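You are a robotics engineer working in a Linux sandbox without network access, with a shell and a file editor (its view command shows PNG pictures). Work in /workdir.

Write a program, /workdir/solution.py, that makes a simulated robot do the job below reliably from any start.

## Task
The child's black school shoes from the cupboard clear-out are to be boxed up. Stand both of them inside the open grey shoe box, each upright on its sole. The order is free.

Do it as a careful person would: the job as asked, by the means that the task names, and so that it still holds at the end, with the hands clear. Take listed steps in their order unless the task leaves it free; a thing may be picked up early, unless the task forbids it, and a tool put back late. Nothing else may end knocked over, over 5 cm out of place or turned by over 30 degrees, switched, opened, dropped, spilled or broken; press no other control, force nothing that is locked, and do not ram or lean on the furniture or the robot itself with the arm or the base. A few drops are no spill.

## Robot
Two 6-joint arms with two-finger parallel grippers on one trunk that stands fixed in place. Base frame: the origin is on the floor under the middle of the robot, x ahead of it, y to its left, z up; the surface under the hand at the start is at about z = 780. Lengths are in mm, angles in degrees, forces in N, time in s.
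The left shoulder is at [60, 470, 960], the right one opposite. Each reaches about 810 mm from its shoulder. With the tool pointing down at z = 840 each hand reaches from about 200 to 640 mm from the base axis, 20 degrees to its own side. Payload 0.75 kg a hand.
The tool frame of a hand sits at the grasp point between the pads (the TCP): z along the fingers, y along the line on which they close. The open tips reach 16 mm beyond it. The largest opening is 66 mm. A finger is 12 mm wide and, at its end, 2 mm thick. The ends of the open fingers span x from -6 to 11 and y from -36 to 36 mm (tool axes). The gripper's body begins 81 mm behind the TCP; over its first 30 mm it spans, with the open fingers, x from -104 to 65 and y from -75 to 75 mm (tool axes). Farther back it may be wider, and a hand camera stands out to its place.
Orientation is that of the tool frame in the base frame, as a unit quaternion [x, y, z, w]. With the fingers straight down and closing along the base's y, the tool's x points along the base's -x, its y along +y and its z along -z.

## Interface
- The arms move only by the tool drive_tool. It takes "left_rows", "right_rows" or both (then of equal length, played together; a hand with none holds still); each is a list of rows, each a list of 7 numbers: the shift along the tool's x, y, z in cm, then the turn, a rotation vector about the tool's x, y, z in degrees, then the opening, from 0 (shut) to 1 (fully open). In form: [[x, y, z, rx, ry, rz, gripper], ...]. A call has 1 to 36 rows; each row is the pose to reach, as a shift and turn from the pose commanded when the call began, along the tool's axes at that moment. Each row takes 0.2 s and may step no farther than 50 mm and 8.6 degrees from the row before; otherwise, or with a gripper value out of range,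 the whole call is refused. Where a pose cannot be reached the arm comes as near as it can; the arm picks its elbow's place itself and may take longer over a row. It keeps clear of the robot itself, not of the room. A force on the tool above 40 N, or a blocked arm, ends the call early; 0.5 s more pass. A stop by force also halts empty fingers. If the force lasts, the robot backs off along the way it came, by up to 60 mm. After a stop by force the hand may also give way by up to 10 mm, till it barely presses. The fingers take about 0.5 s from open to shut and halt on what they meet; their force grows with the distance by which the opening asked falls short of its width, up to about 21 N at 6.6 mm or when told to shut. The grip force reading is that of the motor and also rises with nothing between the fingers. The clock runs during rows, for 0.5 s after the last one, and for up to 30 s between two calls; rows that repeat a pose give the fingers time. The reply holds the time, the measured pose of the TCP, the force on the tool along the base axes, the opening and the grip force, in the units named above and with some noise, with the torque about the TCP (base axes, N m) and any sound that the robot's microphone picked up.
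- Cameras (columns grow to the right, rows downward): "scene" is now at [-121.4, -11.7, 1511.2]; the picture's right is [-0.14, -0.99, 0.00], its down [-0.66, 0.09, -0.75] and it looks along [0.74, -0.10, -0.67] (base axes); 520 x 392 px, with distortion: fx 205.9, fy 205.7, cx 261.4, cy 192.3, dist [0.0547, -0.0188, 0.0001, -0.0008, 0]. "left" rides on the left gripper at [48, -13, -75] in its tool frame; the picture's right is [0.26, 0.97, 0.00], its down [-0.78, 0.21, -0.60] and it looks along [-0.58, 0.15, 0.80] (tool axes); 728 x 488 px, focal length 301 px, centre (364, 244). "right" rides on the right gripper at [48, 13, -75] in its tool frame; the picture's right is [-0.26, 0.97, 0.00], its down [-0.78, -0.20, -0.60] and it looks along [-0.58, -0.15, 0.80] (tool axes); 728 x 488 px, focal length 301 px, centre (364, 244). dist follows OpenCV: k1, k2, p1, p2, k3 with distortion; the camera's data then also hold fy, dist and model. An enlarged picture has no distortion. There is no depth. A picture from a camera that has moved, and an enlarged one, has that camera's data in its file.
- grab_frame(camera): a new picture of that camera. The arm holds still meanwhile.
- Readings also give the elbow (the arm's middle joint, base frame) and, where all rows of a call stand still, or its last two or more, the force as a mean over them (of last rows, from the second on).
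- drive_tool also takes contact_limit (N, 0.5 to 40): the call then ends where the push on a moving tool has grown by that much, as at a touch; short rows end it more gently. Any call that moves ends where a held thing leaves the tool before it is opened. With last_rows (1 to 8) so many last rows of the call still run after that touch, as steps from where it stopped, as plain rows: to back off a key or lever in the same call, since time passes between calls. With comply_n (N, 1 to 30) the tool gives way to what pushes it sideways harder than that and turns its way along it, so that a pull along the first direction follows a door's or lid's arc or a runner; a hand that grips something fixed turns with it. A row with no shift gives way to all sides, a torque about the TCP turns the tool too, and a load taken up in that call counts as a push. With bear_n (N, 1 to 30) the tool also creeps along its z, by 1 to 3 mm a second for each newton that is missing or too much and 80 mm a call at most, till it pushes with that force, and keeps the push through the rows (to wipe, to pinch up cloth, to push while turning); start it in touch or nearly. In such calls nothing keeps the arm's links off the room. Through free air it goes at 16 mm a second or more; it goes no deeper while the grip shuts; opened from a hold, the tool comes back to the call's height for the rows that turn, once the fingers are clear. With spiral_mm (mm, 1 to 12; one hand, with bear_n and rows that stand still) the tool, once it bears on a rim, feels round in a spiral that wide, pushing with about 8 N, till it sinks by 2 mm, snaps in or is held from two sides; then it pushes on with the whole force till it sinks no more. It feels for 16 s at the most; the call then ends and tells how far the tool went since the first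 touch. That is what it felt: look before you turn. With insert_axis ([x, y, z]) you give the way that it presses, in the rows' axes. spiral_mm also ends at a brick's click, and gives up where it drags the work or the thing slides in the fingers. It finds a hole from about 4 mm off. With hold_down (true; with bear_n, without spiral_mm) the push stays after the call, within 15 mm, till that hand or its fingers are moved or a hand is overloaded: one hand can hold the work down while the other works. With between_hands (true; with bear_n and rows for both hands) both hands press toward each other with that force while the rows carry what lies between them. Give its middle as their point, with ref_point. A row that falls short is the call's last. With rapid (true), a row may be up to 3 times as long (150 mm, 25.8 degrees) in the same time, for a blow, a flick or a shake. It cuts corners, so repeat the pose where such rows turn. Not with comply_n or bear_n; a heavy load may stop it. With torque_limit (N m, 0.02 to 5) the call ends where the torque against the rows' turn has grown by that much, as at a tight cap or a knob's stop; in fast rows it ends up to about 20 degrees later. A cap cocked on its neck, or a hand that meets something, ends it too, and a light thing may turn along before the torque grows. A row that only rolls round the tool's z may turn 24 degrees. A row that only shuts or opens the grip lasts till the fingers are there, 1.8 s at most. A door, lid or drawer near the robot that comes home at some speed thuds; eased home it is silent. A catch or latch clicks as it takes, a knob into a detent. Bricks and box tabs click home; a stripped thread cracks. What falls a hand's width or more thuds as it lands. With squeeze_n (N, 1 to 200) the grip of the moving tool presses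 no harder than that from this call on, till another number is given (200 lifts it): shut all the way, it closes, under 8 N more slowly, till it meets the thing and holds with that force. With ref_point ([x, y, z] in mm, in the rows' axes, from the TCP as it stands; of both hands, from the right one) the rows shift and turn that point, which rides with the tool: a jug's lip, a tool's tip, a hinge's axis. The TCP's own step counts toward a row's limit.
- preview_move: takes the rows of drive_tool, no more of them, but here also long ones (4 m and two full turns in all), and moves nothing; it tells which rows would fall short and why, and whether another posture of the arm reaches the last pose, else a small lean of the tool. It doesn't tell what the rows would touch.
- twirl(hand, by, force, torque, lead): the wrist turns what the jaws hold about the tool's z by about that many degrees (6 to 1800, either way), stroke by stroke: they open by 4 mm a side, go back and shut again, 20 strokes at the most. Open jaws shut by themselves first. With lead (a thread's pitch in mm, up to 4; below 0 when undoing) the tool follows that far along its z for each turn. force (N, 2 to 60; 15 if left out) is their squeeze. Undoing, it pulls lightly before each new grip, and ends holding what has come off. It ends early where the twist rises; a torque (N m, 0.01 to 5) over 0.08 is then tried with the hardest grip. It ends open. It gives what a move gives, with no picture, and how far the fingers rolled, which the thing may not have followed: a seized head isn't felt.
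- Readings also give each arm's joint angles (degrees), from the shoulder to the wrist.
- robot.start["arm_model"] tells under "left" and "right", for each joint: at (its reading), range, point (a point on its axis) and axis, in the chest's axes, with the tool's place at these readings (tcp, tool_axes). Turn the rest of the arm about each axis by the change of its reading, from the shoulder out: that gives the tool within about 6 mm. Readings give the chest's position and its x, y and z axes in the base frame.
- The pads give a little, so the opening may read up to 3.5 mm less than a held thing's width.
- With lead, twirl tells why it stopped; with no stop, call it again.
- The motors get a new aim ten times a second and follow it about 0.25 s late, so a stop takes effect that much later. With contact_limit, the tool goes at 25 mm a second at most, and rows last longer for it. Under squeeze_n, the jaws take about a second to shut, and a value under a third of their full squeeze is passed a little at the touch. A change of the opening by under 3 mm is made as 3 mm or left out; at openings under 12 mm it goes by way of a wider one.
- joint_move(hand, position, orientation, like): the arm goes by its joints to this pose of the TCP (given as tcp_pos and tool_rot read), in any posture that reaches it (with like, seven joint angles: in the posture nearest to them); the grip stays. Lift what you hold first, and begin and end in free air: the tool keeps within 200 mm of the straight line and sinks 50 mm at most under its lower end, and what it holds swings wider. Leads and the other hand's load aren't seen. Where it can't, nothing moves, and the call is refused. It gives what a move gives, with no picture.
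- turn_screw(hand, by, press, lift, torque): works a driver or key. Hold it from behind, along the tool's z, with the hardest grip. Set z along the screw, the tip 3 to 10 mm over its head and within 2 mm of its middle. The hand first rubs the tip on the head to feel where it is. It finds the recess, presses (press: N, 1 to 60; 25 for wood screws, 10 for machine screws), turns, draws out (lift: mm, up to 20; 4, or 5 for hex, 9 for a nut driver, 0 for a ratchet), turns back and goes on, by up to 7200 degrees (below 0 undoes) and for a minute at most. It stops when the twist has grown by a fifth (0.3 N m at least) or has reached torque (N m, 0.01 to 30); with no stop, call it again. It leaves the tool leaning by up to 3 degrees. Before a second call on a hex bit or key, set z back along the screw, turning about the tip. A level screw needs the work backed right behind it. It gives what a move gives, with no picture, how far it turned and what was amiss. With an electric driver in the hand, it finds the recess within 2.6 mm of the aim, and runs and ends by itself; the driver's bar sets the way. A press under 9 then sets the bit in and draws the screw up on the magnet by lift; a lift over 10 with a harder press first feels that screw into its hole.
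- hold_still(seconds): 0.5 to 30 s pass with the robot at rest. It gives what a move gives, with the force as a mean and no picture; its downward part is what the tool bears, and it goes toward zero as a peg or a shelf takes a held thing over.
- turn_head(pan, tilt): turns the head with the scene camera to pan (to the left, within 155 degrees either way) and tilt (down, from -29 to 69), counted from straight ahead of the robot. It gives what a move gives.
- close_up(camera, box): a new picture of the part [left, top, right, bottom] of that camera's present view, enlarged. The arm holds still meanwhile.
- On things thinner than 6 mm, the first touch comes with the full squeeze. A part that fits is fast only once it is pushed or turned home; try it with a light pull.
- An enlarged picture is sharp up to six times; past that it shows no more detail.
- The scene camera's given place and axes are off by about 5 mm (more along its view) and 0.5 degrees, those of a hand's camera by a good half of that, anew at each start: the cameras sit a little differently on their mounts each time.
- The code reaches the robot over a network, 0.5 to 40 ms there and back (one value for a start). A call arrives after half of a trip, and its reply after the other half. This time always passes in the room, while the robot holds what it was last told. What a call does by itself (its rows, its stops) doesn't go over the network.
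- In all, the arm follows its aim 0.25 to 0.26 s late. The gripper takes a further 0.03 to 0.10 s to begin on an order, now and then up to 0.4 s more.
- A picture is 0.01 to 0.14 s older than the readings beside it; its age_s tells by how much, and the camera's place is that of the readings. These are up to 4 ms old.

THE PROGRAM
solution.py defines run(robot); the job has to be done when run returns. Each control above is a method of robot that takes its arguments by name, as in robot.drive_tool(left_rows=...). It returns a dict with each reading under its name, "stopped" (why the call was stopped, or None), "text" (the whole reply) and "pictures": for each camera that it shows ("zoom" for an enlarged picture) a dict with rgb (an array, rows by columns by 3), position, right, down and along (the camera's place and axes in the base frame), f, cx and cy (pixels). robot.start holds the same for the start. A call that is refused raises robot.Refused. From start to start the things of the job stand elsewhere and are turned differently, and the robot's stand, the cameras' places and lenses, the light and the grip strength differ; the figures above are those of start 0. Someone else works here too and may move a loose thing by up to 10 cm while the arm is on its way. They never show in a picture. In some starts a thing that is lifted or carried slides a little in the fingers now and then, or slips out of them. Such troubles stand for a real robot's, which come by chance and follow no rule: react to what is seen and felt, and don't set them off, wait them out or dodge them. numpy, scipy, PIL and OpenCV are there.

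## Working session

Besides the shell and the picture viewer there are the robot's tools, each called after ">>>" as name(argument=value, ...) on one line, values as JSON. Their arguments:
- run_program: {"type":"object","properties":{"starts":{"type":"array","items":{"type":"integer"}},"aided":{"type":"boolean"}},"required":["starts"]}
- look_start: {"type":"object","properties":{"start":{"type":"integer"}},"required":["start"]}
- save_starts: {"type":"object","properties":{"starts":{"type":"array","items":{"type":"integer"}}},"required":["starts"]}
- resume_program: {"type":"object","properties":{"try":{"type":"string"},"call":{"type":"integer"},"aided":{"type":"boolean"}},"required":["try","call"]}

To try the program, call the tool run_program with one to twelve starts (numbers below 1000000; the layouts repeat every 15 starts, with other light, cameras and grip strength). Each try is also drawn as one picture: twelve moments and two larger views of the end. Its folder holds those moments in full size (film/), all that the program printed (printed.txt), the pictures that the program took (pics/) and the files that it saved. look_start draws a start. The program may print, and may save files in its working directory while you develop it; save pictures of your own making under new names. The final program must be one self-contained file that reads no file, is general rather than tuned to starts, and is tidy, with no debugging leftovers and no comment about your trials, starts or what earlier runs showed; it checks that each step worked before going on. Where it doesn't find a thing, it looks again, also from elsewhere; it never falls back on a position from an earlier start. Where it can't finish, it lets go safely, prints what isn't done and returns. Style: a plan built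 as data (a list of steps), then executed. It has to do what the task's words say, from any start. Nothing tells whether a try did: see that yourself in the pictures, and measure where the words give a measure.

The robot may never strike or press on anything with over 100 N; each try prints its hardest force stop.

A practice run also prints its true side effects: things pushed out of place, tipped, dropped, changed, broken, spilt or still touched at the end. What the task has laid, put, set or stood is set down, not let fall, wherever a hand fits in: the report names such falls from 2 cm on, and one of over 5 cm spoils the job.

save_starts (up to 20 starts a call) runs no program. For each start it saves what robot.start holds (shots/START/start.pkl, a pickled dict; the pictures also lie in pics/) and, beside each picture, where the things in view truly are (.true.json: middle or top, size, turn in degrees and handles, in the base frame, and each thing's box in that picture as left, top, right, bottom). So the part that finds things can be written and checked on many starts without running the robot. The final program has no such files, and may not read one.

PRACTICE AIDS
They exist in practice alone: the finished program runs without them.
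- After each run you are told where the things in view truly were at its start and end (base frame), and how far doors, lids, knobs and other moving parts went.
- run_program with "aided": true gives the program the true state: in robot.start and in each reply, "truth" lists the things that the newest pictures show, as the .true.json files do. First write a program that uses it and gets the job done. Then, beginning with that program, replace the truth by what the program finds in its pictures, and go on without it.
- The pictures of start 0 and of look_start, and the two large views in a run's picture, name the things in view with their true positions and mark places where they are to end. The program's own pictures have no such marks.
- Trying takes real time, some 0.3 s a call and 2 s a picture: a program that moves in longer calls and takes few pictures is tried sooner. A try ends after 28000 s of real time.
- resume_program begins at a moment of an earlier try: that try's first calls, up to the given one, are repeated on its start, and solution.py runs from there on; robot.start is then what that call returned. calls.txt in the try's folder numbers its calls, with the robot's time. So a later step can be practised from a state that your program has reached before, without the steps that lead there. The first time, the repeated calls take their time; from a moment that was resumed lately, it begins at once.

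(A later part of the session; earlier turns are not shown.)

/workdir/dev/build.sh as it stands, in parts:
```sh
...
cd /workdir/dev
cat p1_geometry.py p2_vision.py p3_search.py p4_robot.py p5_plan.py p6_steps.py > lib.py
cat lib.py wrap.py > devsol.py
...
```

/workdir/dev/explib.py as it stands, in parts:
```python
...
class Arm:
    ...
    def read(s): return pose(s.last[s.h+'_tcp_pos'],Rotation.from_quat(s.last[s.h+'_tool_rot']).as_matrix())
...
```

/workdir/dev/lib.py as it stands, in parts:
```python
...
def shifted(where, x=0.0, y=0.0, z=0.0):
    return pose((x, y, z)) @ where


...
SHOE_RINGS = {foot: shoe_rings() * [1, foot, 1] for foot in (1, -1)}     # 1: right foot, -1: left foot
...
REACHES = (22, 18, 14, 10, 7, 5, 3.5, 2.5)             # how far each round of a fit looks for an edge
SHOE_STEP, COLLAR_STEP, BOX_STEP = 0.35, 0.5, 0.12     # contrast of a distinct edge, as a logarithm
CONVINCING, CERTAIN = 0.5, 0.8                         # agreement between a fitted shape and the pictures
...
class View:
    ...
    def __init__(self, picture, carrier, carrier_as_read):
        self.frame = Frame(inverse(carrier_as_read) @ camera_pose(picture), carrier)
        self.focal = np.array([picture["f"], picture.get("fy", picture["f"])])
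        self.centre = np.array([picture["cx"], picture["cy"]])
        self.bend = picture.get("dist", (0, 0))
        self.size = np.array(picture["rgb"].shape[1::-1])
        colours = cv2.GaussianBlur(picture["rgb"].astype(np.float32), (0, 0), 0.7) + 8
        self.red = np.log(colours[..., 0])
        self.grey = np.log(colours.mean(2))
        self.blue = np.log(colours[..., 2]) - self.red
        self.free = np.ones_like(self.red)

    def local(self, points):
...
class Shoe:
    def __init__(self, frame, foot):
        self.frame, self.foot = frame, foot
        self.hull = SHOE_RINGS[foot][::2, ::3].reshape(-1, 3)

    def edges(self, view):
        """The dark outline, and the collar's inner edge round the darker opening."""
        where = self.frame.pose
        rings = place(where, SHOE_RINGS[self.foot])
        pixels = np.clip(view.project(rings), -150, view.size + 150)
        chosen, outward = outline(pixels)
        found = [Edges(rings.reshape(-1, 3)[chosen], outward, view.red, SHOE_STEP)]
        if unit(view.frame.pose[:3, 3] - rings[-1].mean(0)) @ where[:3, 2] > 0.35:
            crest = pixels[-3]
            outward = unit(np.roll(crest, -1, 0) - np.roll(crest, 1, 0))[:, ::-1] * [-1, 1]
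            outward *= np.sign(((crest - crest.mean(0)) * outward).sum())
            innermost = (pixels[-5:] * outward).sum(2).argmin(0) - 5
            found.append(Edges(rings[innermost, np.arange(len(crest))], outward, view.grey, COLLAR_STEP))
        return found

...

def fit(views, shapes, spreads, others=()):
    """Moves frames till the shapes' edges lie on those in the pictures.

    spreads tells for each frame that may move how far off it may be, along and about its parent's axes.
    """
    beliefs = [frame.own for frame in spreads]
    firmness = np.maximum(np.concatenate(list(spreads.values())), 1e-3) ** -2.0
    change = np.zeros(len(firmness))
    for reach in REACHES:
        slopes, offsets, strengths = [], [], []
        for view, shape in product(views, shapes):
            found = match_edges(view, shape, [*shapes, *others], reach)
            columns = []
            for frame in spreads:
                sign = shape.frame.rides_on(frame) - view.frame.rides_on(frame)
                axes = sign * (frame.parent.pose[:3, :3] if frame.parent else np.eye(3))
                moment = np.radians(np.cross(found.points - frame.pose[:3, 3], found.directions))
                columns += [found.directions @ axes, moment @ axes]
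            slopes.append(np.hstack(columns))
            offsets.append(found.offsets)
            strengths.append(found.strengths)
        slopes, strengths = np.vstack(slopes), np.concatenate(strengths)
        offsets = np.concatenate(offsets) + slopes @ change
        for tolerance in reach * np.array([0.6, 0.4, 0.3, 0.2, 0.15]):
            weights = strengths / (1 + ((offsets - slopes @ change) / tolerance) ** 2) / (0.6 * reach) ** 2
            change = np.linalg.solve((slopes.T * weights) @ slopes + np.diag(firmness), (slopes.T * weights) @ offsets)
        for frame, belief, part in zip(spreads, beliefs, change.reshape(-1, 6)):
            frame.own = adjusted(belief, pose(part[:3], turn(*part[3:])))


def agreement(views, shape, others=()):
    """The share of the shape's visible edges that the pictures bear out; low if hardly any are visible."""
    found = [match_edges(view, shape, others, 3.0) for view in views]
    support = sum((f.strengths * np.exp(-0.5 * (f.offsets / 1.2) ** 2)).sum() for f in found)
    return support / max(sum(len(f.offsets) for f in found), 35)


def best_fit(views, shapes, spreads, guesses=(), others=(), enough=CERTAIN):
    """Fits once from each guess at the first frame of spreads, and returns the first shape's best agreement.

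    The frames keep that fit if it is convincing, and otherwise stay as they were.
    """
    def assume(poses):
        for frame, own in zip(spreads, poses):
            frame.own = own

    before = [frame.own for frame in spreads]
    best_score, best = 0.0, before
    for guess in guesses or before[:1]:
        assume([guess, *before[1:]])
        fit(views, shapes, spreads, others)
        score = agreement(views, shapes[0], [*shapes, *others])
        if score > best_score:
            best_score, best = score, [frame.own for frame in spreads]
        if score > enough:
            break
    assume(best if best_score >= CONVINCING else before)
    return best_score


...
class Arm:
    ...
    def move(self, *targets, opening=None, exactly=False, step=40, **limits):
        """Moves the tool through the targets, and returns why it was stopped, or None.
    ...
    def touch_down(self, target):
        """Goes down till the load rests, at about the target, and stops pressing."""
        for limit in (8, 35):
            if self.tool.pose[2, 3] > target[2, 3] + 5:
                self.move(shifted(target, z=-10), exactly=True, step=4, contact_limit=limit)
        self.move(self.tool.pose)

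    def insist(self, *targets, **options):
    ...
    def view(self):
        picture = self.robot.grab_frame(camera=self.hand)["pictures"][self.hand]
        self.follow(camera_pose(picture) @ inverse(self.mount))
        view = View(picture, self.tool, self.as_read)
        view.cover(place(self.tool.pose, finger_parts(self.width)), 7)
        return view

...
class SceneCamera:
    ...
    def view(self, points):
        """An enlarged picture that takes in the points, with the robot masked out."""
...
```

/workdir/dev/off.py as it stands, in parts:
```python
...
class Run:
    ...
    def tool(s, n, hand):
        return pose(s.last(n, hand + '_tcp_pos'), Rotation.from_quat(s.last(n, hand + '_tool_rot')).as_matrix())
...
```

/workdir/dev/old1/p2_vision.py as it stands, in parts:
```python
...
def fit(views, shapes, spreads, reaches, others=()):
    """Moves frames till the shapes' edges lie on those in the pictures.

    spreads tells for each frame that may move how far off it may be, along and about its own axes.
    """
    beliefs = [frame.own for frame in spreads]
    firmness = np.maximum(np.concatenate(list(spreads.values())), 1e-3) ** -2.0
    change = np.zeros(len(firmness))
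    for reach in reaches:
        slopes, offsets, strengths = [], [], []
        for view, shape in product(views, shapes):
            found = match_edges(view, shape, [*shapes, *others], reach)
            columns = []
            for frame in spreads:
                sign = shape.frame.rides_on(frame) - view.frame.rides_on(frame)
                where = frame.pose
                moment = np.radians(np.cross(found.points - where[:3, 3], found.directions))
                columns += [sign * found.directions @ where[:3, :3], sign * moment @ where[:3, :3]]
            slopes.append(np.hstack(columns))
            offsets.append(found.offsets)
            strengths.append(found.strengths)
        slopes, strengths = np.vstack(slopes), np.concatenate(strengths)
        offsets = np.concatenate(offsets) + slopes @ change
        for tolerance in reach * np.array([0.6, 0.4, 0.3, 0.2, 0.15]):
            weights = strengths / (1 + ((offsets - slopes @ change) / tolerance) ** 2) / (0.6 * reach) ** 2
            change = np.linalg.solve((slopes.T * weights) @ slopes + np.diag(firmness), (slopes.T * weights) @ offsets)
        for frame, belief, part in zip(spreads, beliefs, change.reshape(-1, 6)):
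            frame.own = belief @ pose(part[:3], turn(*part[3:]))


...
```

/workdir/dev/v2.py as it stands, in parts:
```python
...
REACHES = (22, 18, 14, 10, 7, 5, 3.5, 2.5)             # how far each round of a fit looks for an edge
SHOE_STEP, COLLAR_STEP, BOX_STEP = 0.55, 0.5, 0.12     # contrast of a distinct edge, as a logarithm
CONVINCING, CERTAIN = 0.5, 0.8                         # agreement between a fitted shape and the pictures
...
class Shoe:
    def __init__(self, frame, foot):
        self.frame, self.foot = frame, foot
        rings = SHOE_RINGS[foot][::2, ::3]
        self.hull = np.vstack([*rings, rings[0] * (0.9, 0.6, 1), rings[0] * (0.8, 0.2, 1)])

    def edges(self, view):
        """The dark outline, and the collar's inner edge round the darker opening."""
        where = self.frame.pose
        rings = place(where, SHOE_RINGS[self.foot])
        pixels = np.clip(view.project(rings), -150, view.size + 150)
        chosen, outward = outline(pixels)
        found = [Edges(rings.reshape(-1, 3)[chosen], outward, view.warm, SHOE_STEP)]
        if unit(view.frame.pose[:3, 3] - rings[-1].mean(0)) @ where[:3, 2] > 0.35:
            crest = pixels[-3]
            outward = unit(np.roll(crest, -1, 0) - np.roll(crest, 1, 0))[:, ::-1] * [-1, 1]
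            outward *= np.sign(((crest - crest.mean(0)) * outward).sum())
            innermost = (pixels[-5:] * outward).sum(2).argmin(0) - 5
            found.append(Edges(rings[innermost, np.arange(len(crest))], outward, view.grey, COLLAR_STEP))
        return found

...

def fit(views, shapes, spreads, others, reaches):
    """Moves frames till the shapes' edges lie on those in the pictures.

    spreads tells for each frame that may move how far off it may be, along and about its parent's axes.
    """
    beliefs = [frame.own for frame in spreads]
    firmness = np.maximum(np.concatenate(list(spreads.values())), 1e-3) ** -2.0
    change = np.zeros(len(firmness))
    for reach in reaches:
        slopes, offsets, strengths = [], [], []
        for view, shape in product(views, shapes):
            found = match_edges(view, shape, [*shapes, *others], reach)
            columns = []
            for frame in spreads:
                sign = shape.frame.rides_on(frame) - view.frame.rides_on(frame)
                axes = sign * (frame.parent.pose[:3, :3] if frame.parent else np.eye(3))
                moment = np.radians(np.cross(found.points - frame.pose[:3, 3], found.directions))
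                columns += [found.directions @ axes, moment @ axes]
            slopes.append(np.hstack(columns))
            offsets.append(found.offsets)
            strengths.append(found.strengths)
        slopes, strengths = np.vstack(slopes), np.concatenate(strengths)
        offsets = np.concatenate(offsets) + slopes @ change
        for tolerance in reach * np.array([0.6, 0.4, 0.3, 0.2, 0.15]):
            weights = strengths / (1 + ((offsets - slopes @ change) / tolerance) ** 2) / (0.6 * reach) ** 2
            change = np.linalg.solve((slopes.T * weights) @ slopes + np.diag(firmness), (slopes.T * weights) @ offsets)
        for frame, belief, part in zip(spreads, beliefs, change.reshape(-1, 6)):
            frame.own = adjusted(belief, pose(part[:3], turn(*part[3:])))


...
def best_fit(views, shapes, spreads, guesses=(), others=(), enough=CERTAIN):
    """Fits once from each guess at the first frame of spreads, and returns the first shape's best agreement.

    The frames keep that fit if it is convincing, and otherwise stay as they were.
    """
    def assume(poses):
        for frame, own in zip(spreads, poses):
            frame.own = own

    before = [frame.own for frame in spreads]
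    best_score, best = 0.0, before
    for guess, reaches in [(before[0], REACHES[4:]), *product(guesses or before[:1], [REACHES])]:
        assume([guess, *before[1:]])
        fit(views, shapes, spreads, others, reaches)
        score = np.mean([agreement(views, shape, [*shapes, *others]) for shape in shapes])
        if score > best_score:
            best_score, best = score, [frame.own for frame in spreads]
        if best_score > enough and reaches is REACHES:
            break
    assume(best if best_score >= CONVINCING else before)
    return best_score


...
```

```bash
cd /workdir/dev; cat p6_steps.py; cat wrap.py
```

```text
# ---------------------------------------------------------------- looking

# Parts of the bench for the head's enlarged pictures: middle and half size.
AREAS = [((390, -40), (200, 350)), ((390, 270), (200, 250)), ((390, -420), (200, 250))]
# Places from which a hand's camera sees the middle and the sides of the bench.
LOOKOUTS = [("left", (290, 60, 1060)), ("right", (290, -100, 1060)),
            ("left", (250, 250, 1100)), ("right", (250, -380, 1100))]
# Ways in which a held shoe may have slid: down along the fingers, and toe down about them.
SLIDES = [(0, 0), (8, 12), (14, 0), (16, 18), (18, 30), (18, 42), (18, 55), (26, 10), (28, 30), (28, 45), (0, -20),
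          (0, 25)]


def nudged(tool):
    return [tool @ pose(rotation=turn(x, y)) for x, y in ((0, 0), (4, 0), (-4, 0), (0, 4), (0, -4))]


def settle_on_support(shoe, box):
    """Takes a shoe that seems nearly level as level, and one that nearly touches the bench or the box as touching."""
    shoe.frame.attach(None)
    where = shoe.frame.pose
    inside = outside_by(BOX_INNER, place(inverse(box.frame.pose), where[:3, 3])) < 0
    if tilt_of(where) < 4:
        shoe.frame.own = standing(*where[:2, 3], yaw_of(where), where[2, 3])
    gap = extent(shoe)[:, 2].min() - BENCH_Z - BOX_FLOOR * inside
    if gap < 14:
        shoe.frame.own = shifted(shoe.frame.own, z=-gap)
    shoe.frame.attach(box.frame if inside else None)


class Scene:
    """What is known about the box, the shoes and the bench, and the ways to look at them."""

    def __init__(self, robot, arms):
        self.arms, self.camera = arms, SceneCamera(robot, arms)
        self.box, self.shoes = Box(Frame(np.eye(4))), []
        self.bench = bare_bench(self.camera.whole)
        self.front, self.right, self.left = bench_edges(self.bench)
        self.back = -np.inf     # the bench is clear as far as the box or a shoe has stood on it

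    @property
    def things(self):
        return [self.box, *self.shoes]

    def overview(self, area):
        middle, half = area
        return self.camera.view(rectangle(half, BENCH_Z + 40) + (*middle, 0))

    def find_box(self, overview, look, viewer):
        """Tries the likely places in the overview, each with a closer look; viewer tells how far off the camera is."""
        known = self.box.frame.own
        for guess in chain([known] if known[2, 3] else [], box_guesses(overview)):
            guess = guess @ pose(rotation=turn(z=180 * (guess[0, :2] @ known[0, :2] < 0)))
            view = look(place(guess, self.box.hull))
            if best_fit([view], [self.box], {self.box.frame: SOUGHT, **viewer}, [guess], self.shoes) >= CONVINCING:
                return True
        return False

    def find_shoes(self, overviews, look, remembered):
        """Adds the missing shoes that can be seen, first where they were and then at the likely places."""
        for shoe in remembered:
            if shoe.foot in self.missing_feet():
                view = look(extent(shoe))
                if best_fit([view], [shoe], {shoe.frame: UNSTEADY}, others=[self.box, *remembered]) > CONVINCING + 0.1:
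                    self.add(shoe, view)
        for _ in self.missing_feet():
            if not self.find_another_shoe(overviews, look):
                break

    def find_another_shoe(self, overviews, look):
        known = [extent(shoe) for shoe in self.shoes]
        for view in overviews:
            view.cover(known, 2)
        for guess in islice(filter(self.over_bench, shoe_guesses(overviews)), 5):
            view = look(place(guess, rectangle((130, 70)) + SHOE_MIDDLE))
            view.cover(known, 2)
            shoe = identify_shoe(view, guess, self.missing_feet(), self.things)
            if shoe and self.over_bench(shoe.frame.pose):
                self.add(shoe, view)
                return True
        return False

    def over_bench(self, where):
        return place(where, SHOE_MIDDLE)[0] > self.front - 10

    def missing_feet(self):
        return [foot for foot in SHOE_RINGS if all(shoe.foot != foot for shoe in self.shoes)]

    def add(self, shoe, view):
        settle_on_support(shoe, self.box)
        best_fit([view], [shoe], {shoe.frame: KNOWN}, others=self.things)
        self.shoes.append(shoe)

    def lookouts(self, box_found):
        """The arms and poses from which to look again: into the box first, if its place is known."""
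        if box_found:
            over = [self.box.frame.pose @ standing(0, 0, way, 270) @ POINT_DOWN @ pose((40, 0, 0)) for way in (90, -90)]
            options = [(arm, tool) for arm, tool in product(self.arms, over) if arm.wrist_allows(tool)]
            yield from sorted(options, key=lambda option: option[0].overreach(option[1]))[:1]
        for (hand, position), arm in product(LOOKOUTS, self.arms):
            if arm.hand == hand:
                yield arm, pose(position) @ POINT_DOWN

    def survey(self):
        """Finds the box and both shoes with the head's camera, and with the hands' cameras if that is not enough."""
        remembered, self.shoes = self.shoes, []
        self.camera.frame.own = self.camera.as_read
        overviews = [self.overview(area) for area in AREAS]
        box_found = self.find_box(overviews[0], self.camera.view, {self.camera.frame: SCENE_CAMERA})
        self.find_shoes(overviews, self.camera.view, remembered)
        for arm, lookout in self.lookouts(box_found):
            if box_found and len(self.shoes) == 2:
                break
            arm.travel(lookout, opening=FULL_OPENING)
            view = arm.view()
            if box_found:
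                best_fit([view], [self.box], {arm.tool: TOOL}, nudged(arm.tool.own), self.shoes)
            box_found = box_found or self.find_box(view, lambda _: view, {arm.tool: TOOL})
            self.find_shoes([view], lambda _: view, remembered)
            arm.park()
        if not box_found:
            raise Setback("the box was not found")
        self.back = max(self.back, extent(*self.things)[:, 0].max())

    def sight_shoe(self, arm, shoe):
        """Finds a standing shoe in the hand's picture, and with it where the tool truly is."""
        spreads = {arm.tool: TOOL, shoe.frame: KNOWN}
        if best_fit([arm.view()], [shoe], spreads, nudged(arm.tool.own), self.things) < CONVINCING:
            raise Setback("the shoe is not where it should be")

    def sight_box(self, *beside):
        """Finds the box anew, and returns a picture of it and of the things beside it."""
        view = self.camera.view(extent(self.box, *beside))
        if best_fit([view], [self.box], {self.box.frame: SOUGHT}, others=self.shoes) >= CONVINCING:
            return view
        if self.find_box(self.overview(AREAS[0]), self.camera.view, {}):
            return self.camera.view(extent(self.box, *beside))
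        raise Setback("the box can't be seen")

    def sight_load(self, arm, shoe):
        """Finds how the shoe hangs in the fingers, and returns the pictures."""
        views = [arm.view(), self.sight_box(shoe)]
        if arm.width < LEAST_HELD_WIDTH:
            raise Setback("the shoe slipped out of the fingers")
        pinch = shoe.frame.parent
        toe_down = np.sign(shoe.frame.own[1, 1])
        guesses = [pinch.own] + [pose((0, 0, slide), turn(y=toe_down * angle)) for slide, angle in SLIDES]
        if best_fit(views, [shoe], {pinch: PINCH, arm.tool: TOOL}, guesses, self.things) < CONVINCING - 0.15:
            raise Setback("the shoe can't be made out in the fingers")
        return views

    def sight_goal(self, arm, shoe):
        """Fits the held shoe, the box and what is in it to the same pictures, so that their errors cancel."""
        views = self.sight_load(arm, shoe)
        boxed = [other for other in self.shoes if other.frame.parent is self.box.frame]
        spreads = {arm.tool: TOOL, shoe.frame.parent: PINCH, **{thing.frame: KNOWN for thing in [self.box, *boxed]}}
        best_fit(views, [self.box, shoe, *boxed], spreads, nudged(arm.tool.own), self.things)
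        return boxed


# ---------------------------------------------------------------- doing

CARRY_Z = 1030.0
PIVOT = 10.0                      # how far beyond the grasp point a held shoe turns on the fingertips
EDGE_ROOM = 170.0                 # how far from the bench's ends a shoe is best raised
GREATEST_DROOP = 34.0             # a shoe that hangs more steeply is put back and taken anew
ROUNDS = 18


class Load:
    """How a shoe hangs in the fingers, and the way to set it down.

    A shoe that hangs toe down turns level on the fingertips as it is set down; one that leans sideways lands as it is.
    """

    def __init__(self, arm, shoe):
        held = inverse(arm.tool.pose) @ shoe.frame.pose
        self.sole = sole_of(shoe, held)                         # in the tool's axes
        self.lowest = self.sole[self.sole[:, 2].argmax()]
        self.droop = wrap(2 * np.degrees(np.arctan2(held[2, 0], held[0, 0]))) / 2
        level = POINT_DOWN @ pose((0, 0, PIVOT), turn(y=self.droop)) @ pose((0, 0, -PIVOT)) @ held
        self.grip = inverse(standing(*level[:2, 3], yaw_of(level), sole_of(shoe, level)[:, 2].min())) @ POINT_DOWN
        self.overhang = max(self.lowest[2] - self.grip[2, 3], 0)      # how much lower it hangs than it will stand

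    def on_arc(self, target, height):
        """The target, shifted for a tool at that height over it, so that a drooping toe need not scrape along."""
        x, _, z = self.lowest
        depths = self.grip[2, 3] + np.array([0, np.clip(height, 0, self.overhang)])
        level, raised = np.sqrt(np.maximum(x ** 2 + (z - PIVOT) ** 2 - (depths - PIVOT) ** 2, 0))
        return target @ pose((np.sign(x) * (level - raised), 0, 0))


class Job:
    """Plans the work and carries out its steps; each action checks its own result."""

    def __init__(self, robot):
        self.arms = [Arm(robot, hand) for hand in PARKING]
        for arm in self.arms:
            with suppress(Setback):
                arm.park()
        self.scene = Scene(robot, self.arms)
        self.failures = []          # the first steps of the transfers that went wrong
        self.under_way = None       # the first step of the present transfer
        self.dropped = set()        # the feet of the shoes that have fallen since they were last set down
        self.origin = None          # where the held shoe can be put back

    def plan(self):
        self.scene.survey()
        return make_plan(self.arms, self.scene, self.failures, self.dropped)

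    def execute(self, plan):
        for step in plan:
            if step.action == "reach":
                self.under_way = step
            getattr(self, step.action)(step.arm, step.shoe, step.target)

    def reach(self, arm, shoe, grip):
        opening = APPROACH_OPENING + min(slant_of(grip) / 3, 11)
        arm.travel(backed_off(self.grip_pose(shoe, grip), 120), opening=opening)
        self.scene.sight_shoe(arm, shoe)
        arm.descend(self.grip_pose(shoe, grip), 50)
        self.scene.sight_shoe(arm, shoe)

    def pinch(self, arm, shoe, grip):
        arm.descend(self.grip_pose(shoe, grip), 0)
        arm.set_fingers(0)
        if not LEAST_HELD_WIDTH < arm.width < GREATEST_HELD_WIDTH + slant_of(grip) / 2:
            raise Setback("the fingers did not close on the shoe's wall")
        self.origin = standing(*shoe.frame.pose[:2, 3], yaw_of(shoe.frame.pose))
        straight = min(grips(shoe.foot), key=lambda other: np.linalg.norm(other - grip))
        shoe.frame.attach(None)
        guesses = [shoe.frame.own, arm.tool.pose @ inverse(straight)]
        if best_fit([arm.view()], [shoe], {shoe.frame: UNSTEADY}, guesses, self.scene.things) < CONVINCING:
            raise Setback("the shoe is not in the fingers as it should be")
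        pinch = Frame(inverse(arm.tool.pose) @ shoe.frame.pose @ straight, arm.tool)
        shoe.frame = Frame(inverse(straight), pinch)

    def lift(self, arm, shoe, _):
        tool = arm.tool.pose
        inward = self.way_inward(shoe, tool)
        self.origin, inland = shifted(self.origin, *inward), shifted(tool, *inward, z=45)
        arm.move(shifted(tool, z=30), inland, at_height(inland, CARRY_Z + 8), step=25)
        arm.rise(CARRY_Z)
        self.scene.sight_load(arm, shoe)
        if abs(Load(arm, shoe).droop) > GREATEST_DROOP:
            raise Setback("the shoe has slid too far in the fingers")

    def carry(self, arm, shoe, goal):
        self.carry_over(arm, shoe, goal.pose)

    def lower(self, arm, shoe, goal):
        for above_floor in (BOX_HEIGHT + 20, BOX_HEIGHT - 10, 45) if goal.parent else (45,):
            load = self.line_up(arm, shoe, goal)
            height = above_floor + load.overhang
            arm.descend(load.on_arc(goal.pose @ load.grip, height), height)
        self.set_down(arm, self.line_up(arm, shoe, goal), goal.pose)

    def release(self, arm, shoe, goal):
        self.let_go(arm, shoe)
        self.dropped.discard(shoe.foot)
        arm.rise(arm.tool.pose[2, 3] + 115)
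        scene = self.scene
        views = [arm.view(), scene.sight_box(shoe)]
        best_fit(views, [scene.box], {arm.tool: TOOL, scene.box.frame: KNOWN}, others=scene.things)
        guesses = [shoe.frame.own @ pose((x, 0, 0)) for x in (0, -20, 20)]
        score = best_fit(views, [shoe], {shoe.frame: UNSTEADY, arm.tool: TOOL}, guesses, scene.things)
        settle_on_support(shoe, scene.box)
        if score < CONVINCING or not (is_boxed(shoe, scene.box) if goal.parent else stands_flat(shoe)):
            raise Setback("the shoe does not stand as it should")

    def roll_over(self, arm, shoe, grip):
        start = self.grip_pose(shoe, grip)
        arm.descend(start, 0)
        arm.move(*(pose(point, start[:3, :3]) for point in rolling(shoe)[0][1:]), step=5)
        arm.rise(TRAVEL_Z)
        if best_fit([arm.view(), self.scene.camera.view(extent(shoe))], [shoe], {shoe.frame: KNOWN, arm.tool: TOOL},
                    others=self.scene.things) > CERTAIN:
            raise Setback("the shoe did not roll over")

    def park(self, arm, *_):
        arm.park()

    def grip_pose(self, shoe, grip):
        return stooped(shoe.frame.pose @ grip, self.scene.back)

    def way_inward(self, shoe, tool):
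        """The shift that takes a shoe away from the bench's edges and the things behind, as far as the way is free."""
        scene = self.scene
        safe = (scene.front + scene.back) / 2, np.clip(tool[1, 3], scene.right + EDGE_ROOM, scene.left - EDGE_ROOM)
        wanted = np.clip(safe - tool[:2, 3], -80, 80)
        shifts = wanted * list(product(np.linspace(0, 1, 6), repeat=2))
        for shift in shifts[np.linalg.norm(wanted - shifts, axis=1).argsort()]:
            way = [shifted(self.origin, *(share * shift)) for share in (0.5, 1)]
            clear_behind = shift[0] <= 0 or sole_of(shoe, way[-1])[:, 0].max() < scene.back
            if clear_behind and all(is_free(shoe, where, scene, 28) for where in way):
                return shift
        return 0, 0

    def line_up(self, arm, shoe, goal):
        """Looks afresh, moves the goal to the best place there, checks it, and returns how the shoe hangs."""
        boxed = self.scene.sight_goal(arm, shoe)
        if goal.parent and boxed:
            goal.own, room = roomiest(shoe, goal.own, boxed[0])
            if room < -2 * LEAST_ROOM:
                raise Setback("the other shoe is in the way")
        load = Load(arm, shoe)
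        target = goal.pose @ load.grip
        if arm.overreach(target) > 45 or abs(arm.roll(target)) > ROLL_LIMIT + 8:
            raise Setback("the goal is out of reach")
        if not goal.parent and not is_free(shoe, goal.pose, self.scene, 8):
            raise Setback("the place on the bench is no longer free")
        tool = arm.tool.pose
        passing = arm.within_reach(at_height(load.on_arc(target, tool[2, 3] - target[2, 3]), tool[2, 3]))
        if sole_of(shoe)[:, 2].min() < RIM_Z and not within(passing, tool, 45, 30):
            raise Setback("the goal has moved")
        return load

    def carry_over(self, arm, shoe, where):
        """Takes the held shoe over a place without swinging it toward the things at the back of the bench."""
        load = Load(arm, shoe)
        sole, z = load.sole, max(CARRY_Z, RIM_Z + 40 + load.lowest[2])
        arm.rise(z)
        start, end = (at_height(tool, z) for tool in (arm.tool.pose, where @ load.grip))
        back = max(self.scene.back, place(start, sole)[:, 0].max(), place(end, sole)[:, 0].max())
        way = [arm.between(start, end, share) for share in np.linspace(0, 1, 5)]
        arm.insist(*(shifted(tool, x=min(back - place(tool, sole)[:, 0].max(), 0)) for tool in way[1:]), exactly=True)

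    def set_down(self, arm, load, where):
        target = where @ load.grip
        for height in (*np.arange(load.overhang + 4, 28, -14), 20):
            arm.descend(load.on_arc(target, height), height)
        arm.touch_down(target)
        if arm.width < LEAST_HELD_WIDTH or arm.tool.pose[2, 3] > target[2, 3] + 14:
            raise Setback("the shoe did not come to rest where it should")

    def let_go(self, arm, shoe):
        where = arm.tool.pose @ inverse(Load(arm, shoe).grip)
        shoe.frame = Frame(standing(*where[:2, 3], yaw_of(where)))
        settle_on_support(shoe, self.scene.box)
        arm.set_fingers(RELEASE_OPENING)

    def put_back(self, arm, shoe):
        """Sets a held shoe down where it was raised, or on the nearest free place."""
        self.carry_over(arm, shoe, self.origin)
        with suppress(Setback):
            self.scene.sight_load(arm, shoe)
        where, load = self.origin, Load(arm, shoe)
        if not is_free(shoe, where, self.scene, 5):
            where = min((spot for spot in free_places(shoe, self.scene)
                         if effort(arm, spot @ load.grip, self.scene) < RELAY_EFFORT),
                        key=lambda spot: np.linalg.norm((spot - self.origin)[:2] * (50, 50, 0, 1)), default=where)
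            self.carry_over(arm, shoe, where)
        self.set_down(arm, load, where)

    def recover(self):
        """Leaves both hands empty and out of the way."""
        if self.under_way:
            self.failures.append(self.under_way)
        for arm in self.arms:
            for shoe in self.scene.shoes:
                if shoe.frame.rides_on(arm.tool):
                    if arm.width > LEAST_HELD_WIDTH:
                        with suppress(Setback):
                            self.put_back(arm, shoe)
                    if arm.width < LEAST_HELD_WIDTH:
                        self.dropped.add(shoe.foot)
                    self.let_go(arm, shoe)
            if arm.opening < RELEASE_OPENING:
                arm.set_fingers(RELEASE_OPENING)
            with suppress(Setback):
                arm.park()
        self.under_way = None

    def shoes_boxed(self):
        return sum(is_boxed(shoe, self.scene.box) for shoe in self.scene.shoes)


def run(robot):
    job = Job(robot)
    for _ in range(ROUNDS):
        try:
            plan = job.plan()
            if not plan:
                break
            job.execute(plan)
        except Setback as setback:
            print(f"Setback: {setback}")
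            job.recover()
    missing = 2 - job.shoes_boxed()
    print(f"Not done: {missing} of the two shoes not seen standing in the box." if missing
          else "Both shoes stand in the box.")


# ======== development only ========
import pickle as _pickle, time as _time, traceback as _tb, sys as _sys
_OUT, _LOG, _IMS, _TRUTH = [], [], [], {}
np.set_printoptions(suppress=True, precision=1)
def _say(*a): _OUT.append(' '.join(str(np.round(x, 2)) if isinstance(x, (float, np.floating)) else str(x) for x in a))
def _caller(k=2):
    f = _sys._getframe(k); names = []
    while f and len(names) < 4:
        n = f.f_code.co_name
        if n in ('execute', 'run', '_run'): break
        if n != 'call' and not n.startswith(('_', '<')): names.append(n)
        f = f.f_back
    return '/'.join(names[::-1])
class _Proxy:
    def __init__(s, r):
        s._r = r; s.start = dict(r.start); s.Refused = r.Refused
        if not all(h in s.start.get('pictures', {}) for h in PARKING):
            s.start = dict(r.hold_still(seconds=0.5))
            s.start['pictures'] = {h: r.grab_frame(camera=h)['pictures'][h] for h in PARKING}
        _LOG.append(('start', '', {}, s.start)); s._note(r.start)
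    def _note(s, r):
        if r.get('truth'): _TRUTH['last'] = r['truth']
    def __getattr__(s, name):
        def _call(**kw):
            r = getattr(s._r, name)(**kw); _LOG.append((name, _caller(), kw, r)); s._note(r)
            if name == 'drive_tool':
                h = 'left' if 'left_rows' in kw else 'right'
                _say(f'  #{len(_LOG)-1} t={r["t"]}', _caller(), h, len(kw[h + '_rows']), np.array(r[h + '_tcp_pos']), 'F', r[h + '_wrist_force'], 'w', r[h + '_grip_width'], r[h + '_finger_force'], kw.get('contact_limit', ''), (r['stopped'] or '')[:75], *[f'{k}: {v}' for k, v in r.items() if 'sound' in k or 'hear' in k])
            return r
        return _call
_view_init = View.__init__
def _vi(s, picture, *a): _view_init(s, picture, *a); s.rgb = picture['rgb']; s.n = len(_LOG) - 1
View.__init__ = _vi
def _draw(v, shapes, others, text):
    im = np.ascontiguousarray((255 * (v.rgb[:, :, ::-1] / 255.) ** .6).astype(np.uint8))
    im[v.free == 0] = im[v.free == 0] // 4 * 3 + np.array([40, 0, 40], np.uint8)
    for sh in shapes:
        f = match_edges(v, sh, [*shapes, *others], 3.0)
        for p, g in zip(v.project(f.points), f.strengths * np.exp(-.5 * (f.offsets / 1.2) ** 2)):
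            cv2.circle(im, tuple(np.round(p).astype(int)), 1, (0, int(255 * g), int(255 * (1 - g))), -1)
    cv2.putText(im, text, (4, 16), 0, .55, (0, 255, 255), 2)
    return im
def _p(M): return f'{M[:3,3]} yaw {yaw_of(M):.1f} tilt {tilt_of(M):.1f}'
_best_fit = best_fit
_DRAWN = {}
def best_fit(views, shapes, spreads, guesses=(), others=(), **kw):
    before = {f: f.pose for f in spreads}; t = _time.process_time()
    score = _best_fit(views, shapes, spreads, guesses, others, **kw)
    who = _caller()
    if 'identify' not in who or score > .45:
        _say('   FIT', who, [v.n for v in views], type(shapes[0]).__name__, getattr(shapes[0], 'foot', ''), score, [round(float(agreement([v], sh, [*shapes, *others])), 2) for sh in shapes for v in views], _p(shapes[0].frame.pose), '| d', *[np.r_[difference(f.pose, b)[:3, 3], turn_of(difference(f.pose, b))] for f, b in before.items() if 'find_box' not in who and 'identify' not in who], '%.1fs' % (_time.process_time() - t))
    if 'identify' not in who:
        for v in views: _DRAWN[v.n] = _draw(v, shapes + [o for o in others if o not in shapes], others, f'{v.n} {who[-40:]} {score:.2f}')
    return score
def _truth():
    T = _TRUTH.get('last', []); b = [t for t in T if t['name'] == 'shoe box' and 'centre' in t]
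    for t in T:
        if t['name'] == 'school shoe':
            rel = inverse(standing(*b[0]['centre'][:2], b[0]['yaw'], 0)) @ standing(*t['centre'][:2], t['yaw'], 0) if b else np.eye(4)
            _say('      truth', t['centre'], t['yaw'], t['tilt'], t['foot_top_z'], 'in box', rel[:2, 3], round(yaw_of(rel)), b and (b[0]['centre'][:2], b[0]['yaw']))
def _wrap(cls, name):
    f = getattr(cls, name)
    def _g(s, *a):
        _say('==', name, *[x.hand if isinstance(x, Arm) else x.foot if isinstance(x, Shoe) else _p(x.own) if isinstance(x, Frame) else _p(x @ POINT_DOWN) if isinstance(x, np.ndarray) else '' for x in a])
        try: return f(s, *a)
        except Setback as e: _say('!!!! SETBACK', e); raise
        finally:
            for sh in s.scene.shoes:
                rel = inverse(s.scene.box.frame.pose) @ sh.frame.pose
                if name == 'plan' or any(sh is x for x in a): _say('      belief', sh.foot, _p(sh.frame.pose), 'in box', _p(rel))
            if name != 'park': _truth()
    setattr(cls, name, _g)
for _n in ('plan', 'reach', 'pinch', 'lift', 'carry', 'line_up', 'lower', 'release', 'roll_over', 'park', 'recover'): _wrap(Job, _n)
_run = run
def run(robot):
    try: _run(_Proxy(robot))
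    except Exception: _say(_tb.format_exc()); print(_tb.format_exc()[-600:])
    finally:
        open('out.txt', 'w').write('\n'.join(_OUT) + '\n')
        _pickle.dump([(n, t, kw, {**r, 'pictures': {c: {k: v for k, v in p.items() if k != 'rgb'} for c, p in r.get('pictures', {}).items()}}) for n, t, kw, r in _LOG], open('log.pkl', 'wb'))
        _pickle.dump({k: cv2.imencode('.jpg', v, [cv2.IMWRITE_JPEG_QUALITY, 80])[1] for k, v in _DRAWN.items()}, open('drawn.pkl', 'wb'))
```

```bash
cd /workdir/dev; mkdir -p old4; cp p*.py old4/; python3 - <<'EOF'
s=open('p2_vision.py').read()
def rep(a,b):
    global s
    assert s.count(a)==1,(a,s.count(a))
    s=s.replace(a,b)
rep("= 0.35, 0.5, 0.12 ","= 0.55, 0.5, 0.12 ")
rep("""        self.blue = np.log(colours[..., 2]) - self.red
""","""        self.blue = np.log(colours[..., 2]) - self.red
        self.warm = self.red - 1.5 * self.blue      # low on a shoe, high on brown even where it lies in shadow
""")
rep("""        self.hull = SHOE_RINGS[foot][::2, ::3].reshape(-1, 3)
""","""        rings = SHOE_RINGS[foot][::2, ::3]
        self.hull = np.vstack([*rings, rings[0] * (0.9, 0.6, 1), rings[0] * (0.8, 0.2, 1)])
""")
rep("outward, view.red, SHOE_STEP","outward, view.warm, SHOE_STEP")
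rep("def fit(views, shapes, spreads, others=()):","def fit(views, shapes, spreads, others, reaches):")
rep("    for reach in REACHES:\n","    for reach in reaches:\n")
rep('''    """Fits once from each guess at the first frame of spreads, and returns the first shape's best agreement.

    The frames keep that fit if it is convincing, and otherwise stay as they were.
''','''    """Fits finely from the present poses, and then widely from each guess at the first frame of spreads.

    Returns the best agreement. The frames keep that fit if it is convincing, and otherwise stay as they were.
''')
rep("    for guess in guesses or before[:1]:\n","    for guess, reaches in [(before[0], REACHES[4:]), *product(guesses or before[:1], [REACHES])]:\n")
rep("        fit(views, shapes, spreads, others)\n        score = agreement(views, shapes[0], [*shapes, *others])\n","        fit(views, shapes, spreads, others, reaches)\n        score = np.mean([agreement(views, shape, [*shapes, *others]) for shape in shapes])\n")
rep("        if score > enough:\n","        if best_score > enough and reaches is REACHES:\n")
open('p2_vision.py','w').write(s)
s=open('p4_robot.py').read()
rep("""                self.move(shifted(target, z=-10), exactly=True, step=4, contact_limit=limit)
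        self.move(self.tool.pose)
""","""                self.move(shifted(target, z=-10), exactly=True, step=4, contact_limit=limit)
                self.move(self.tool.pose)
""")
open('p4_robot.py','w').write(s)
EOF
./build.sh; awk 'length>120' lib.py; cat t3.py; echo ------; cat t4.py; cat tdown.py
```

```text
from off import *
import re,time
def hview(R,n):
    p=R.picture(n); cp=camera_pose(R.picture([i for i,l in enumerate(R.log) if l[0]=='grab_frame' and l[2]['camera']=='scene'][0])); v=View(p,Frame(cp),cp); v.cover([TRUNK_TOP],6); v.rgb=p['rgb']; return v
def cases():
    for name,k,foot in (('016_start46',95,1),('016_start48',34,1),('016_start49',35,1),('016_start51',126,-1),('016_start54',35,1),('016_start50',None,-1),('013_start14',3,1),('016_start55',None,1)):
        R=Run(name); ov=[i for i,l in enumerate(R.log) if l[0]=='close_up' and 'overview' in l[1]]
        if k is None: k=ov[3]
        views=[hview(R,n) for n in (k,k+1,k+2)]
        box=Box(Frame(np.eye(4))); vb=hview(R,k+3)
        for g in box_guesses(views[0]):
            if best_fit([vb],[box],{box.frame:SOUGHT},[g])>.5: break
        zooms=[]; n=k+4
        while n<len(R.log) and R.log[n][0]=='close_up' and 'find_shoes' in R.log[n][1]: zooms.append(hview(R,n)); n+=1
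        yield name,foot,box,views,zooms
def any_poses(view, guess):
    centre = guess[:3, 3] + 35 * UP
    ray = unit(view.frame.pose[:3, 3] - centre)
    across = unit(np.cross(ray, guess[:3, 0]))
    return [pose(centre + 40 * ray, turn(*(pitch * across)) @ guess[:3, :3] @ turn(z=way) @ turn(x=roll)) @ pose(-35 * UP)
            for pitch, roll, way in product((0, 30, -30, 60, -60), (0, 90, -90, 45, -45, 180, 135, -135), (0, 180))]
if __name__=='__main__':
  ims=[]
  for name,foot,box,views,zooms in cases():
    gs=shoe_guesses(views); print(name,[(g[:2,3].round().tolist(),round(yaw_of(g))) for g in gs])
    for g in gs[:3]:
        d=[np.linalg.norm(z.project(g[:3,3]+35*UP)-z.size/2) for z in zooms]
        v=zooms[int(np.argmin(d))] if d and min(d)<90 else views[0]
        res=[]; t=time.process_time()
        for h in any_poses(v,g):
            sh=Shoe(Frame(h),foot); fit([v],[sh],{sh.frame:(50,50,60,20,20,20)},[box]); res.append((agreement([v],sh,[box]),sh))
        order=sorted(range(len(res)),key=lambda i:-res[i][0]); b=res[order[0]][1]
        other=[res[i][0] for i in order if not within(res[i][1].frame.pose,b.frame.pose,40,25)][0]
        print('   ',g[:2,3],'zoom' if v is not views[0] else 'over',[(i,round(res[i][0],2)) for i in order[:4]],'other %.2f'%other,b.frame.pose[:3,3],'yaw %.0f tilt %.0f'%(yaw_of(b.frame.pose),tilt_of(b.frame.pose)),'%.1fs'%(time.process_time()-t))
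        if res[order[0]][0]>.45: ims.append(draw(v,v.rgb,[b],[box],f'{name} {res[order[0]][0]:.2f}'))
  sheet(ims[:20],5,380)
------
from t3 import *
import sys
names=[d.split('/')[-1] for d in sorted(glob.glob('/workdir/runs/01[46]_*'))][int(sys.argv[1])::2]
for name in names:
    R=Run(name); k=[i for i,l in enumerate(R.log) if l[0]=='close_up' and 'overview' in l[1]][0]
    views=[hview(R,n) for n in (k,k+1,k+2)]
    box=Box(Frame(np.eye(4))); vb=hview(R,k+3)
    for g in box_guesses(views[0]):
        if best_fit([vb],[box],{box.frame:SOUGHT},[g])>.5: break
    zooms=[]; n=k+4
    while R.log[n][0]=='close_up' and 'find_shoes' in R.log[n][1]: zooms.append(hview(R,n)); n+=1
    out=[]
    for g in shoe_guesses(views)[:2]:
        d=[np.linalg.norm(z.project(g[:3,3]+35*UP)-z.size/2) for z in zooms]; v=zooms[int(np.argmin(d))]
        if min(d)>90: continue
        foot=1 if g[1,3]>0 else -1; r=[]
        for f,poses,sp in ((foot,upright_poses,SOUGHT),(-foot,upright_poses,SOUGHT),(foot,fallen_poses,FALLEN),(-foot,fallen_poses,FALLEN)):
            sh=Shoe(Frame(g),f); sc=best_fit([v],[sh],{sh.frame:sp},poses(v,g),[box],enough=.88); r.append('%.2f'%sc+('' if sp is SOUGHT else '(%.0f,%.0f)'%(tilt_of(sh.frame.pose),sh.frame.pose[2,3]-780)))
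        out.append(' '.join(r))
    print(name[4:],' | '.join(out))
import glob,pickle,re,sys,numpy as np
rows=[]
for d in sorted(sum((glob.glob(f'../runs/{p}') for p in sys.argv[1:]),[])):
    log=pickle.load(open(d+'/log.pkl','rb'))
    for i,(n,t,kw,r) in enumerate(log):
        if 'touch_down' in t and 'contact_limit' not in kw and 'set_fingers' in log[i+1][1]:
            h='left' if 'left_rows' in kw else 'right'; p=log[i-1][3]
            S=[x for x in r.get('truth',[]) if x['name']=='school shoe']
            tcp=np.array(r[h+'_tcp_pos'])
            s=min(S,key=lambda x:np.linalg.norm(np.array(x['centre'])-tcp)) if S else None
            rows.append((round(tcp[2]-p[h+'_tcp_pos'][2],1),s and s['foot_top_z'][0],s and s['centre'][2],round(kw[h+'_rows'][0][2]*10,1),log[i-1][2].get('contact_limit'),bool(p['stopped']),p[h+'_wrist_force'][2],d[8:],i))
for r in sorted(rows,key=lambda r:-(r[2] or 0))[:16]: print(r)
A=np.array([r[:3] for r in rows if r[1]]); print(len(A),np.percentile(A,[5,25,50,75,95],axis=0).T)
print(sum(r[5] for r in rows),sum(r[4]==35 for r in rows))
```

```bash
cd /workdir/dev; sed -i "s/TRUNK_TOP/TRUNK_MASK/; s/fit(\[v\],\[sh\],{sh.frame:(50,50,60,20,20,20)},\[box\])/fit([v],[sh],{sh.frame:(50,50,60,20,20,20)},[box],REACHES)/" t3.py; head -30 off.py; (timeout 500 python3 t4.py 0 > t4_0.txt 2>&1 &) ; timeout 500 python3 t4.py 1 > t4_1.txt 2>&1; sleep 20; cat t4_0.txt t4_1.txt
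```

```text
"""offline helpers: rebuild views of a run"""
import pickle, glob, json, sys
from lib import *
import lib
np.set_printoptions(suppress=True, precision=1)
class Run:
    def __init__(s, name):
        s.dir = glob.glob(f'/workdir/runs/{name}')[0]; s.log = pickle.load(open(s.dir + '/log.pkl', 'rb'))
        files = sorted(glob.glob(s.dir + '/pics/*.png'))
        files = [f for f in files if not f.split('/')[-1].startswith('000')]
        s.files = dict(zip([i for i, l in enumerate(s.log) if i and l[3]['pictures']], files))
    def picture(s, n):
        (cam, p), = s.log[n][3]['pictures'].items()
        return {**p, 'rgb': cv2.imread(s.files[n])[:, :, ::-1].copy()}
    def last(s, n, key):
        while key not in s.log[n][3]: n -= 1
        return s.log[n][3][key]
    def tool(s, n, hand):
        return pose(s.last(n, hand + '_tcp_pos'), Rotation.from_quat(s.last(n, hand + '_tool_rot')).as_matrix())
def draw(v, rgb, shapes, others=(), text=''):
    im = np.ascontiguousarray((255 * (rgb[:, :, ::-1] / 255.) ** .6).astype(np.uint8))
    for sh in shapes:
        f = match_edges(v, sh, [*shapes, *others], 3.0)
        for p, g in zip(v.project(f.points), f.strengths * np.exp(-.5 * (f.offsets / 1.2) ** 2)):
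            cv2.circle(im, tuple(np.round(p).astype(int)), 2, (0, int(255 * g), int(255 * (1 - g))), -1)
    cv2.putText(im, text, (4, 16), 0, .55, (0, 255, 255), 2)
    return im
def sheet(ims, cols=3, w=600):
    h = w * 3 // 4; out = np.zeros((-(-len(ims) // cols) * h, cols * w, 3), np.uint8)
    for k, i in enumerate(ims):
start20 0.90 0.68 0.94(0,-4) 0.77(95,30) | 0.87 0.70 0.92(0,-5) 0.74(97,13)
start22 0.88 0.60 0.88(0,0) 0.76(100,35) | 0.94 0.70 0.95(1,0) 0.77(84,49)
start24 0.82 0.62 0.93(0,-9) 0.73(90,38) | 0.87 0.63 0.92(0,-8) 0.80(102,17)
start26 0.92 0.68 0.93(1,-2) 0.78(90,34) | 0.87 0.63 0.88(1,-1) 0.83(99,31)
start28 0.92 0.65 0.93(0,-2) 0.76(102,37) | 0.91 0.70 0.93(1,-0) 0.73(1,-3)
start30 0.90 0.66 0.91(0,-3) 0.74(105,37) | 0.86 0.46 0.90(1,-7) 0.80(107,18)
start45 0.89 0.66 0.90(0,-2) 0.74(105,40) | 0.95 0.49 0.95(0,1) 0.82(107,25)
start48 0.86 0.69 0.95(1,9) 0.71(83,35) | 0.79 0.65 0.92(1,11) 0.83(88,33)
start50 0.90 0.64 0.91(0,3) 0.78(96,34) | 0.91 0.71 0.95(1,4) 0.73(97,24)
start54 0.90 0.60 0.91(1,-4) 0.81(101,18) | 0.88 0.64 0.91(0,-6) 0.73(89,42)
start21 0.85 0.61 0.89(0,4) 0.76(102,39) | 0.88 0.64 0.89(0,4) 0.72(101,37)
start23 0.82 0.62 0.91(0,8) 0.78(94,41) | 0.87 0.66 0.92(1,5) 0.80(85,35)
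start25 0.87 0.57 0.95(0,9) 0.76(107,-13) | 0.89 0.63 0.91(0,6) 0.74(95,33)
start27 0.92 0.69 0.93(0,-2) 0.72(94,38) | 0.94 0.71 0.95(0,0) 0.76(92,38)
start29 0.87 0.63 0.89(1,0) 0.79(98,36) | 0.82 0.61 0.93(1,7) 0.72(105,51)
start31 0.80 0.58 0.86(1,7) 0.78(98,42) | 0.87 0.62 0.93(0,8) 0.82(95,36)
start46 0.82 0.50 0.84(0,-5) 0.78(99,30) | 0.87 0.62 0.93(0,-6) 0.82(96,23)
start49 0.85 0.54 0.91(0,-6) 0.74(109,40) | 0.78 0.55 0.93(1,-11) 0.83(100,26)
start51 0.84 0.63 0.90(0,-5) 0.71(102,26) | 0.89 0.62 0.91(0,-5) 0.76(102,31)
start55 0.93 0.55 0.95(0,3) 0.76(107,-18) | 0.88 0.63 0.90(0,3) 0.74(96,30)
```

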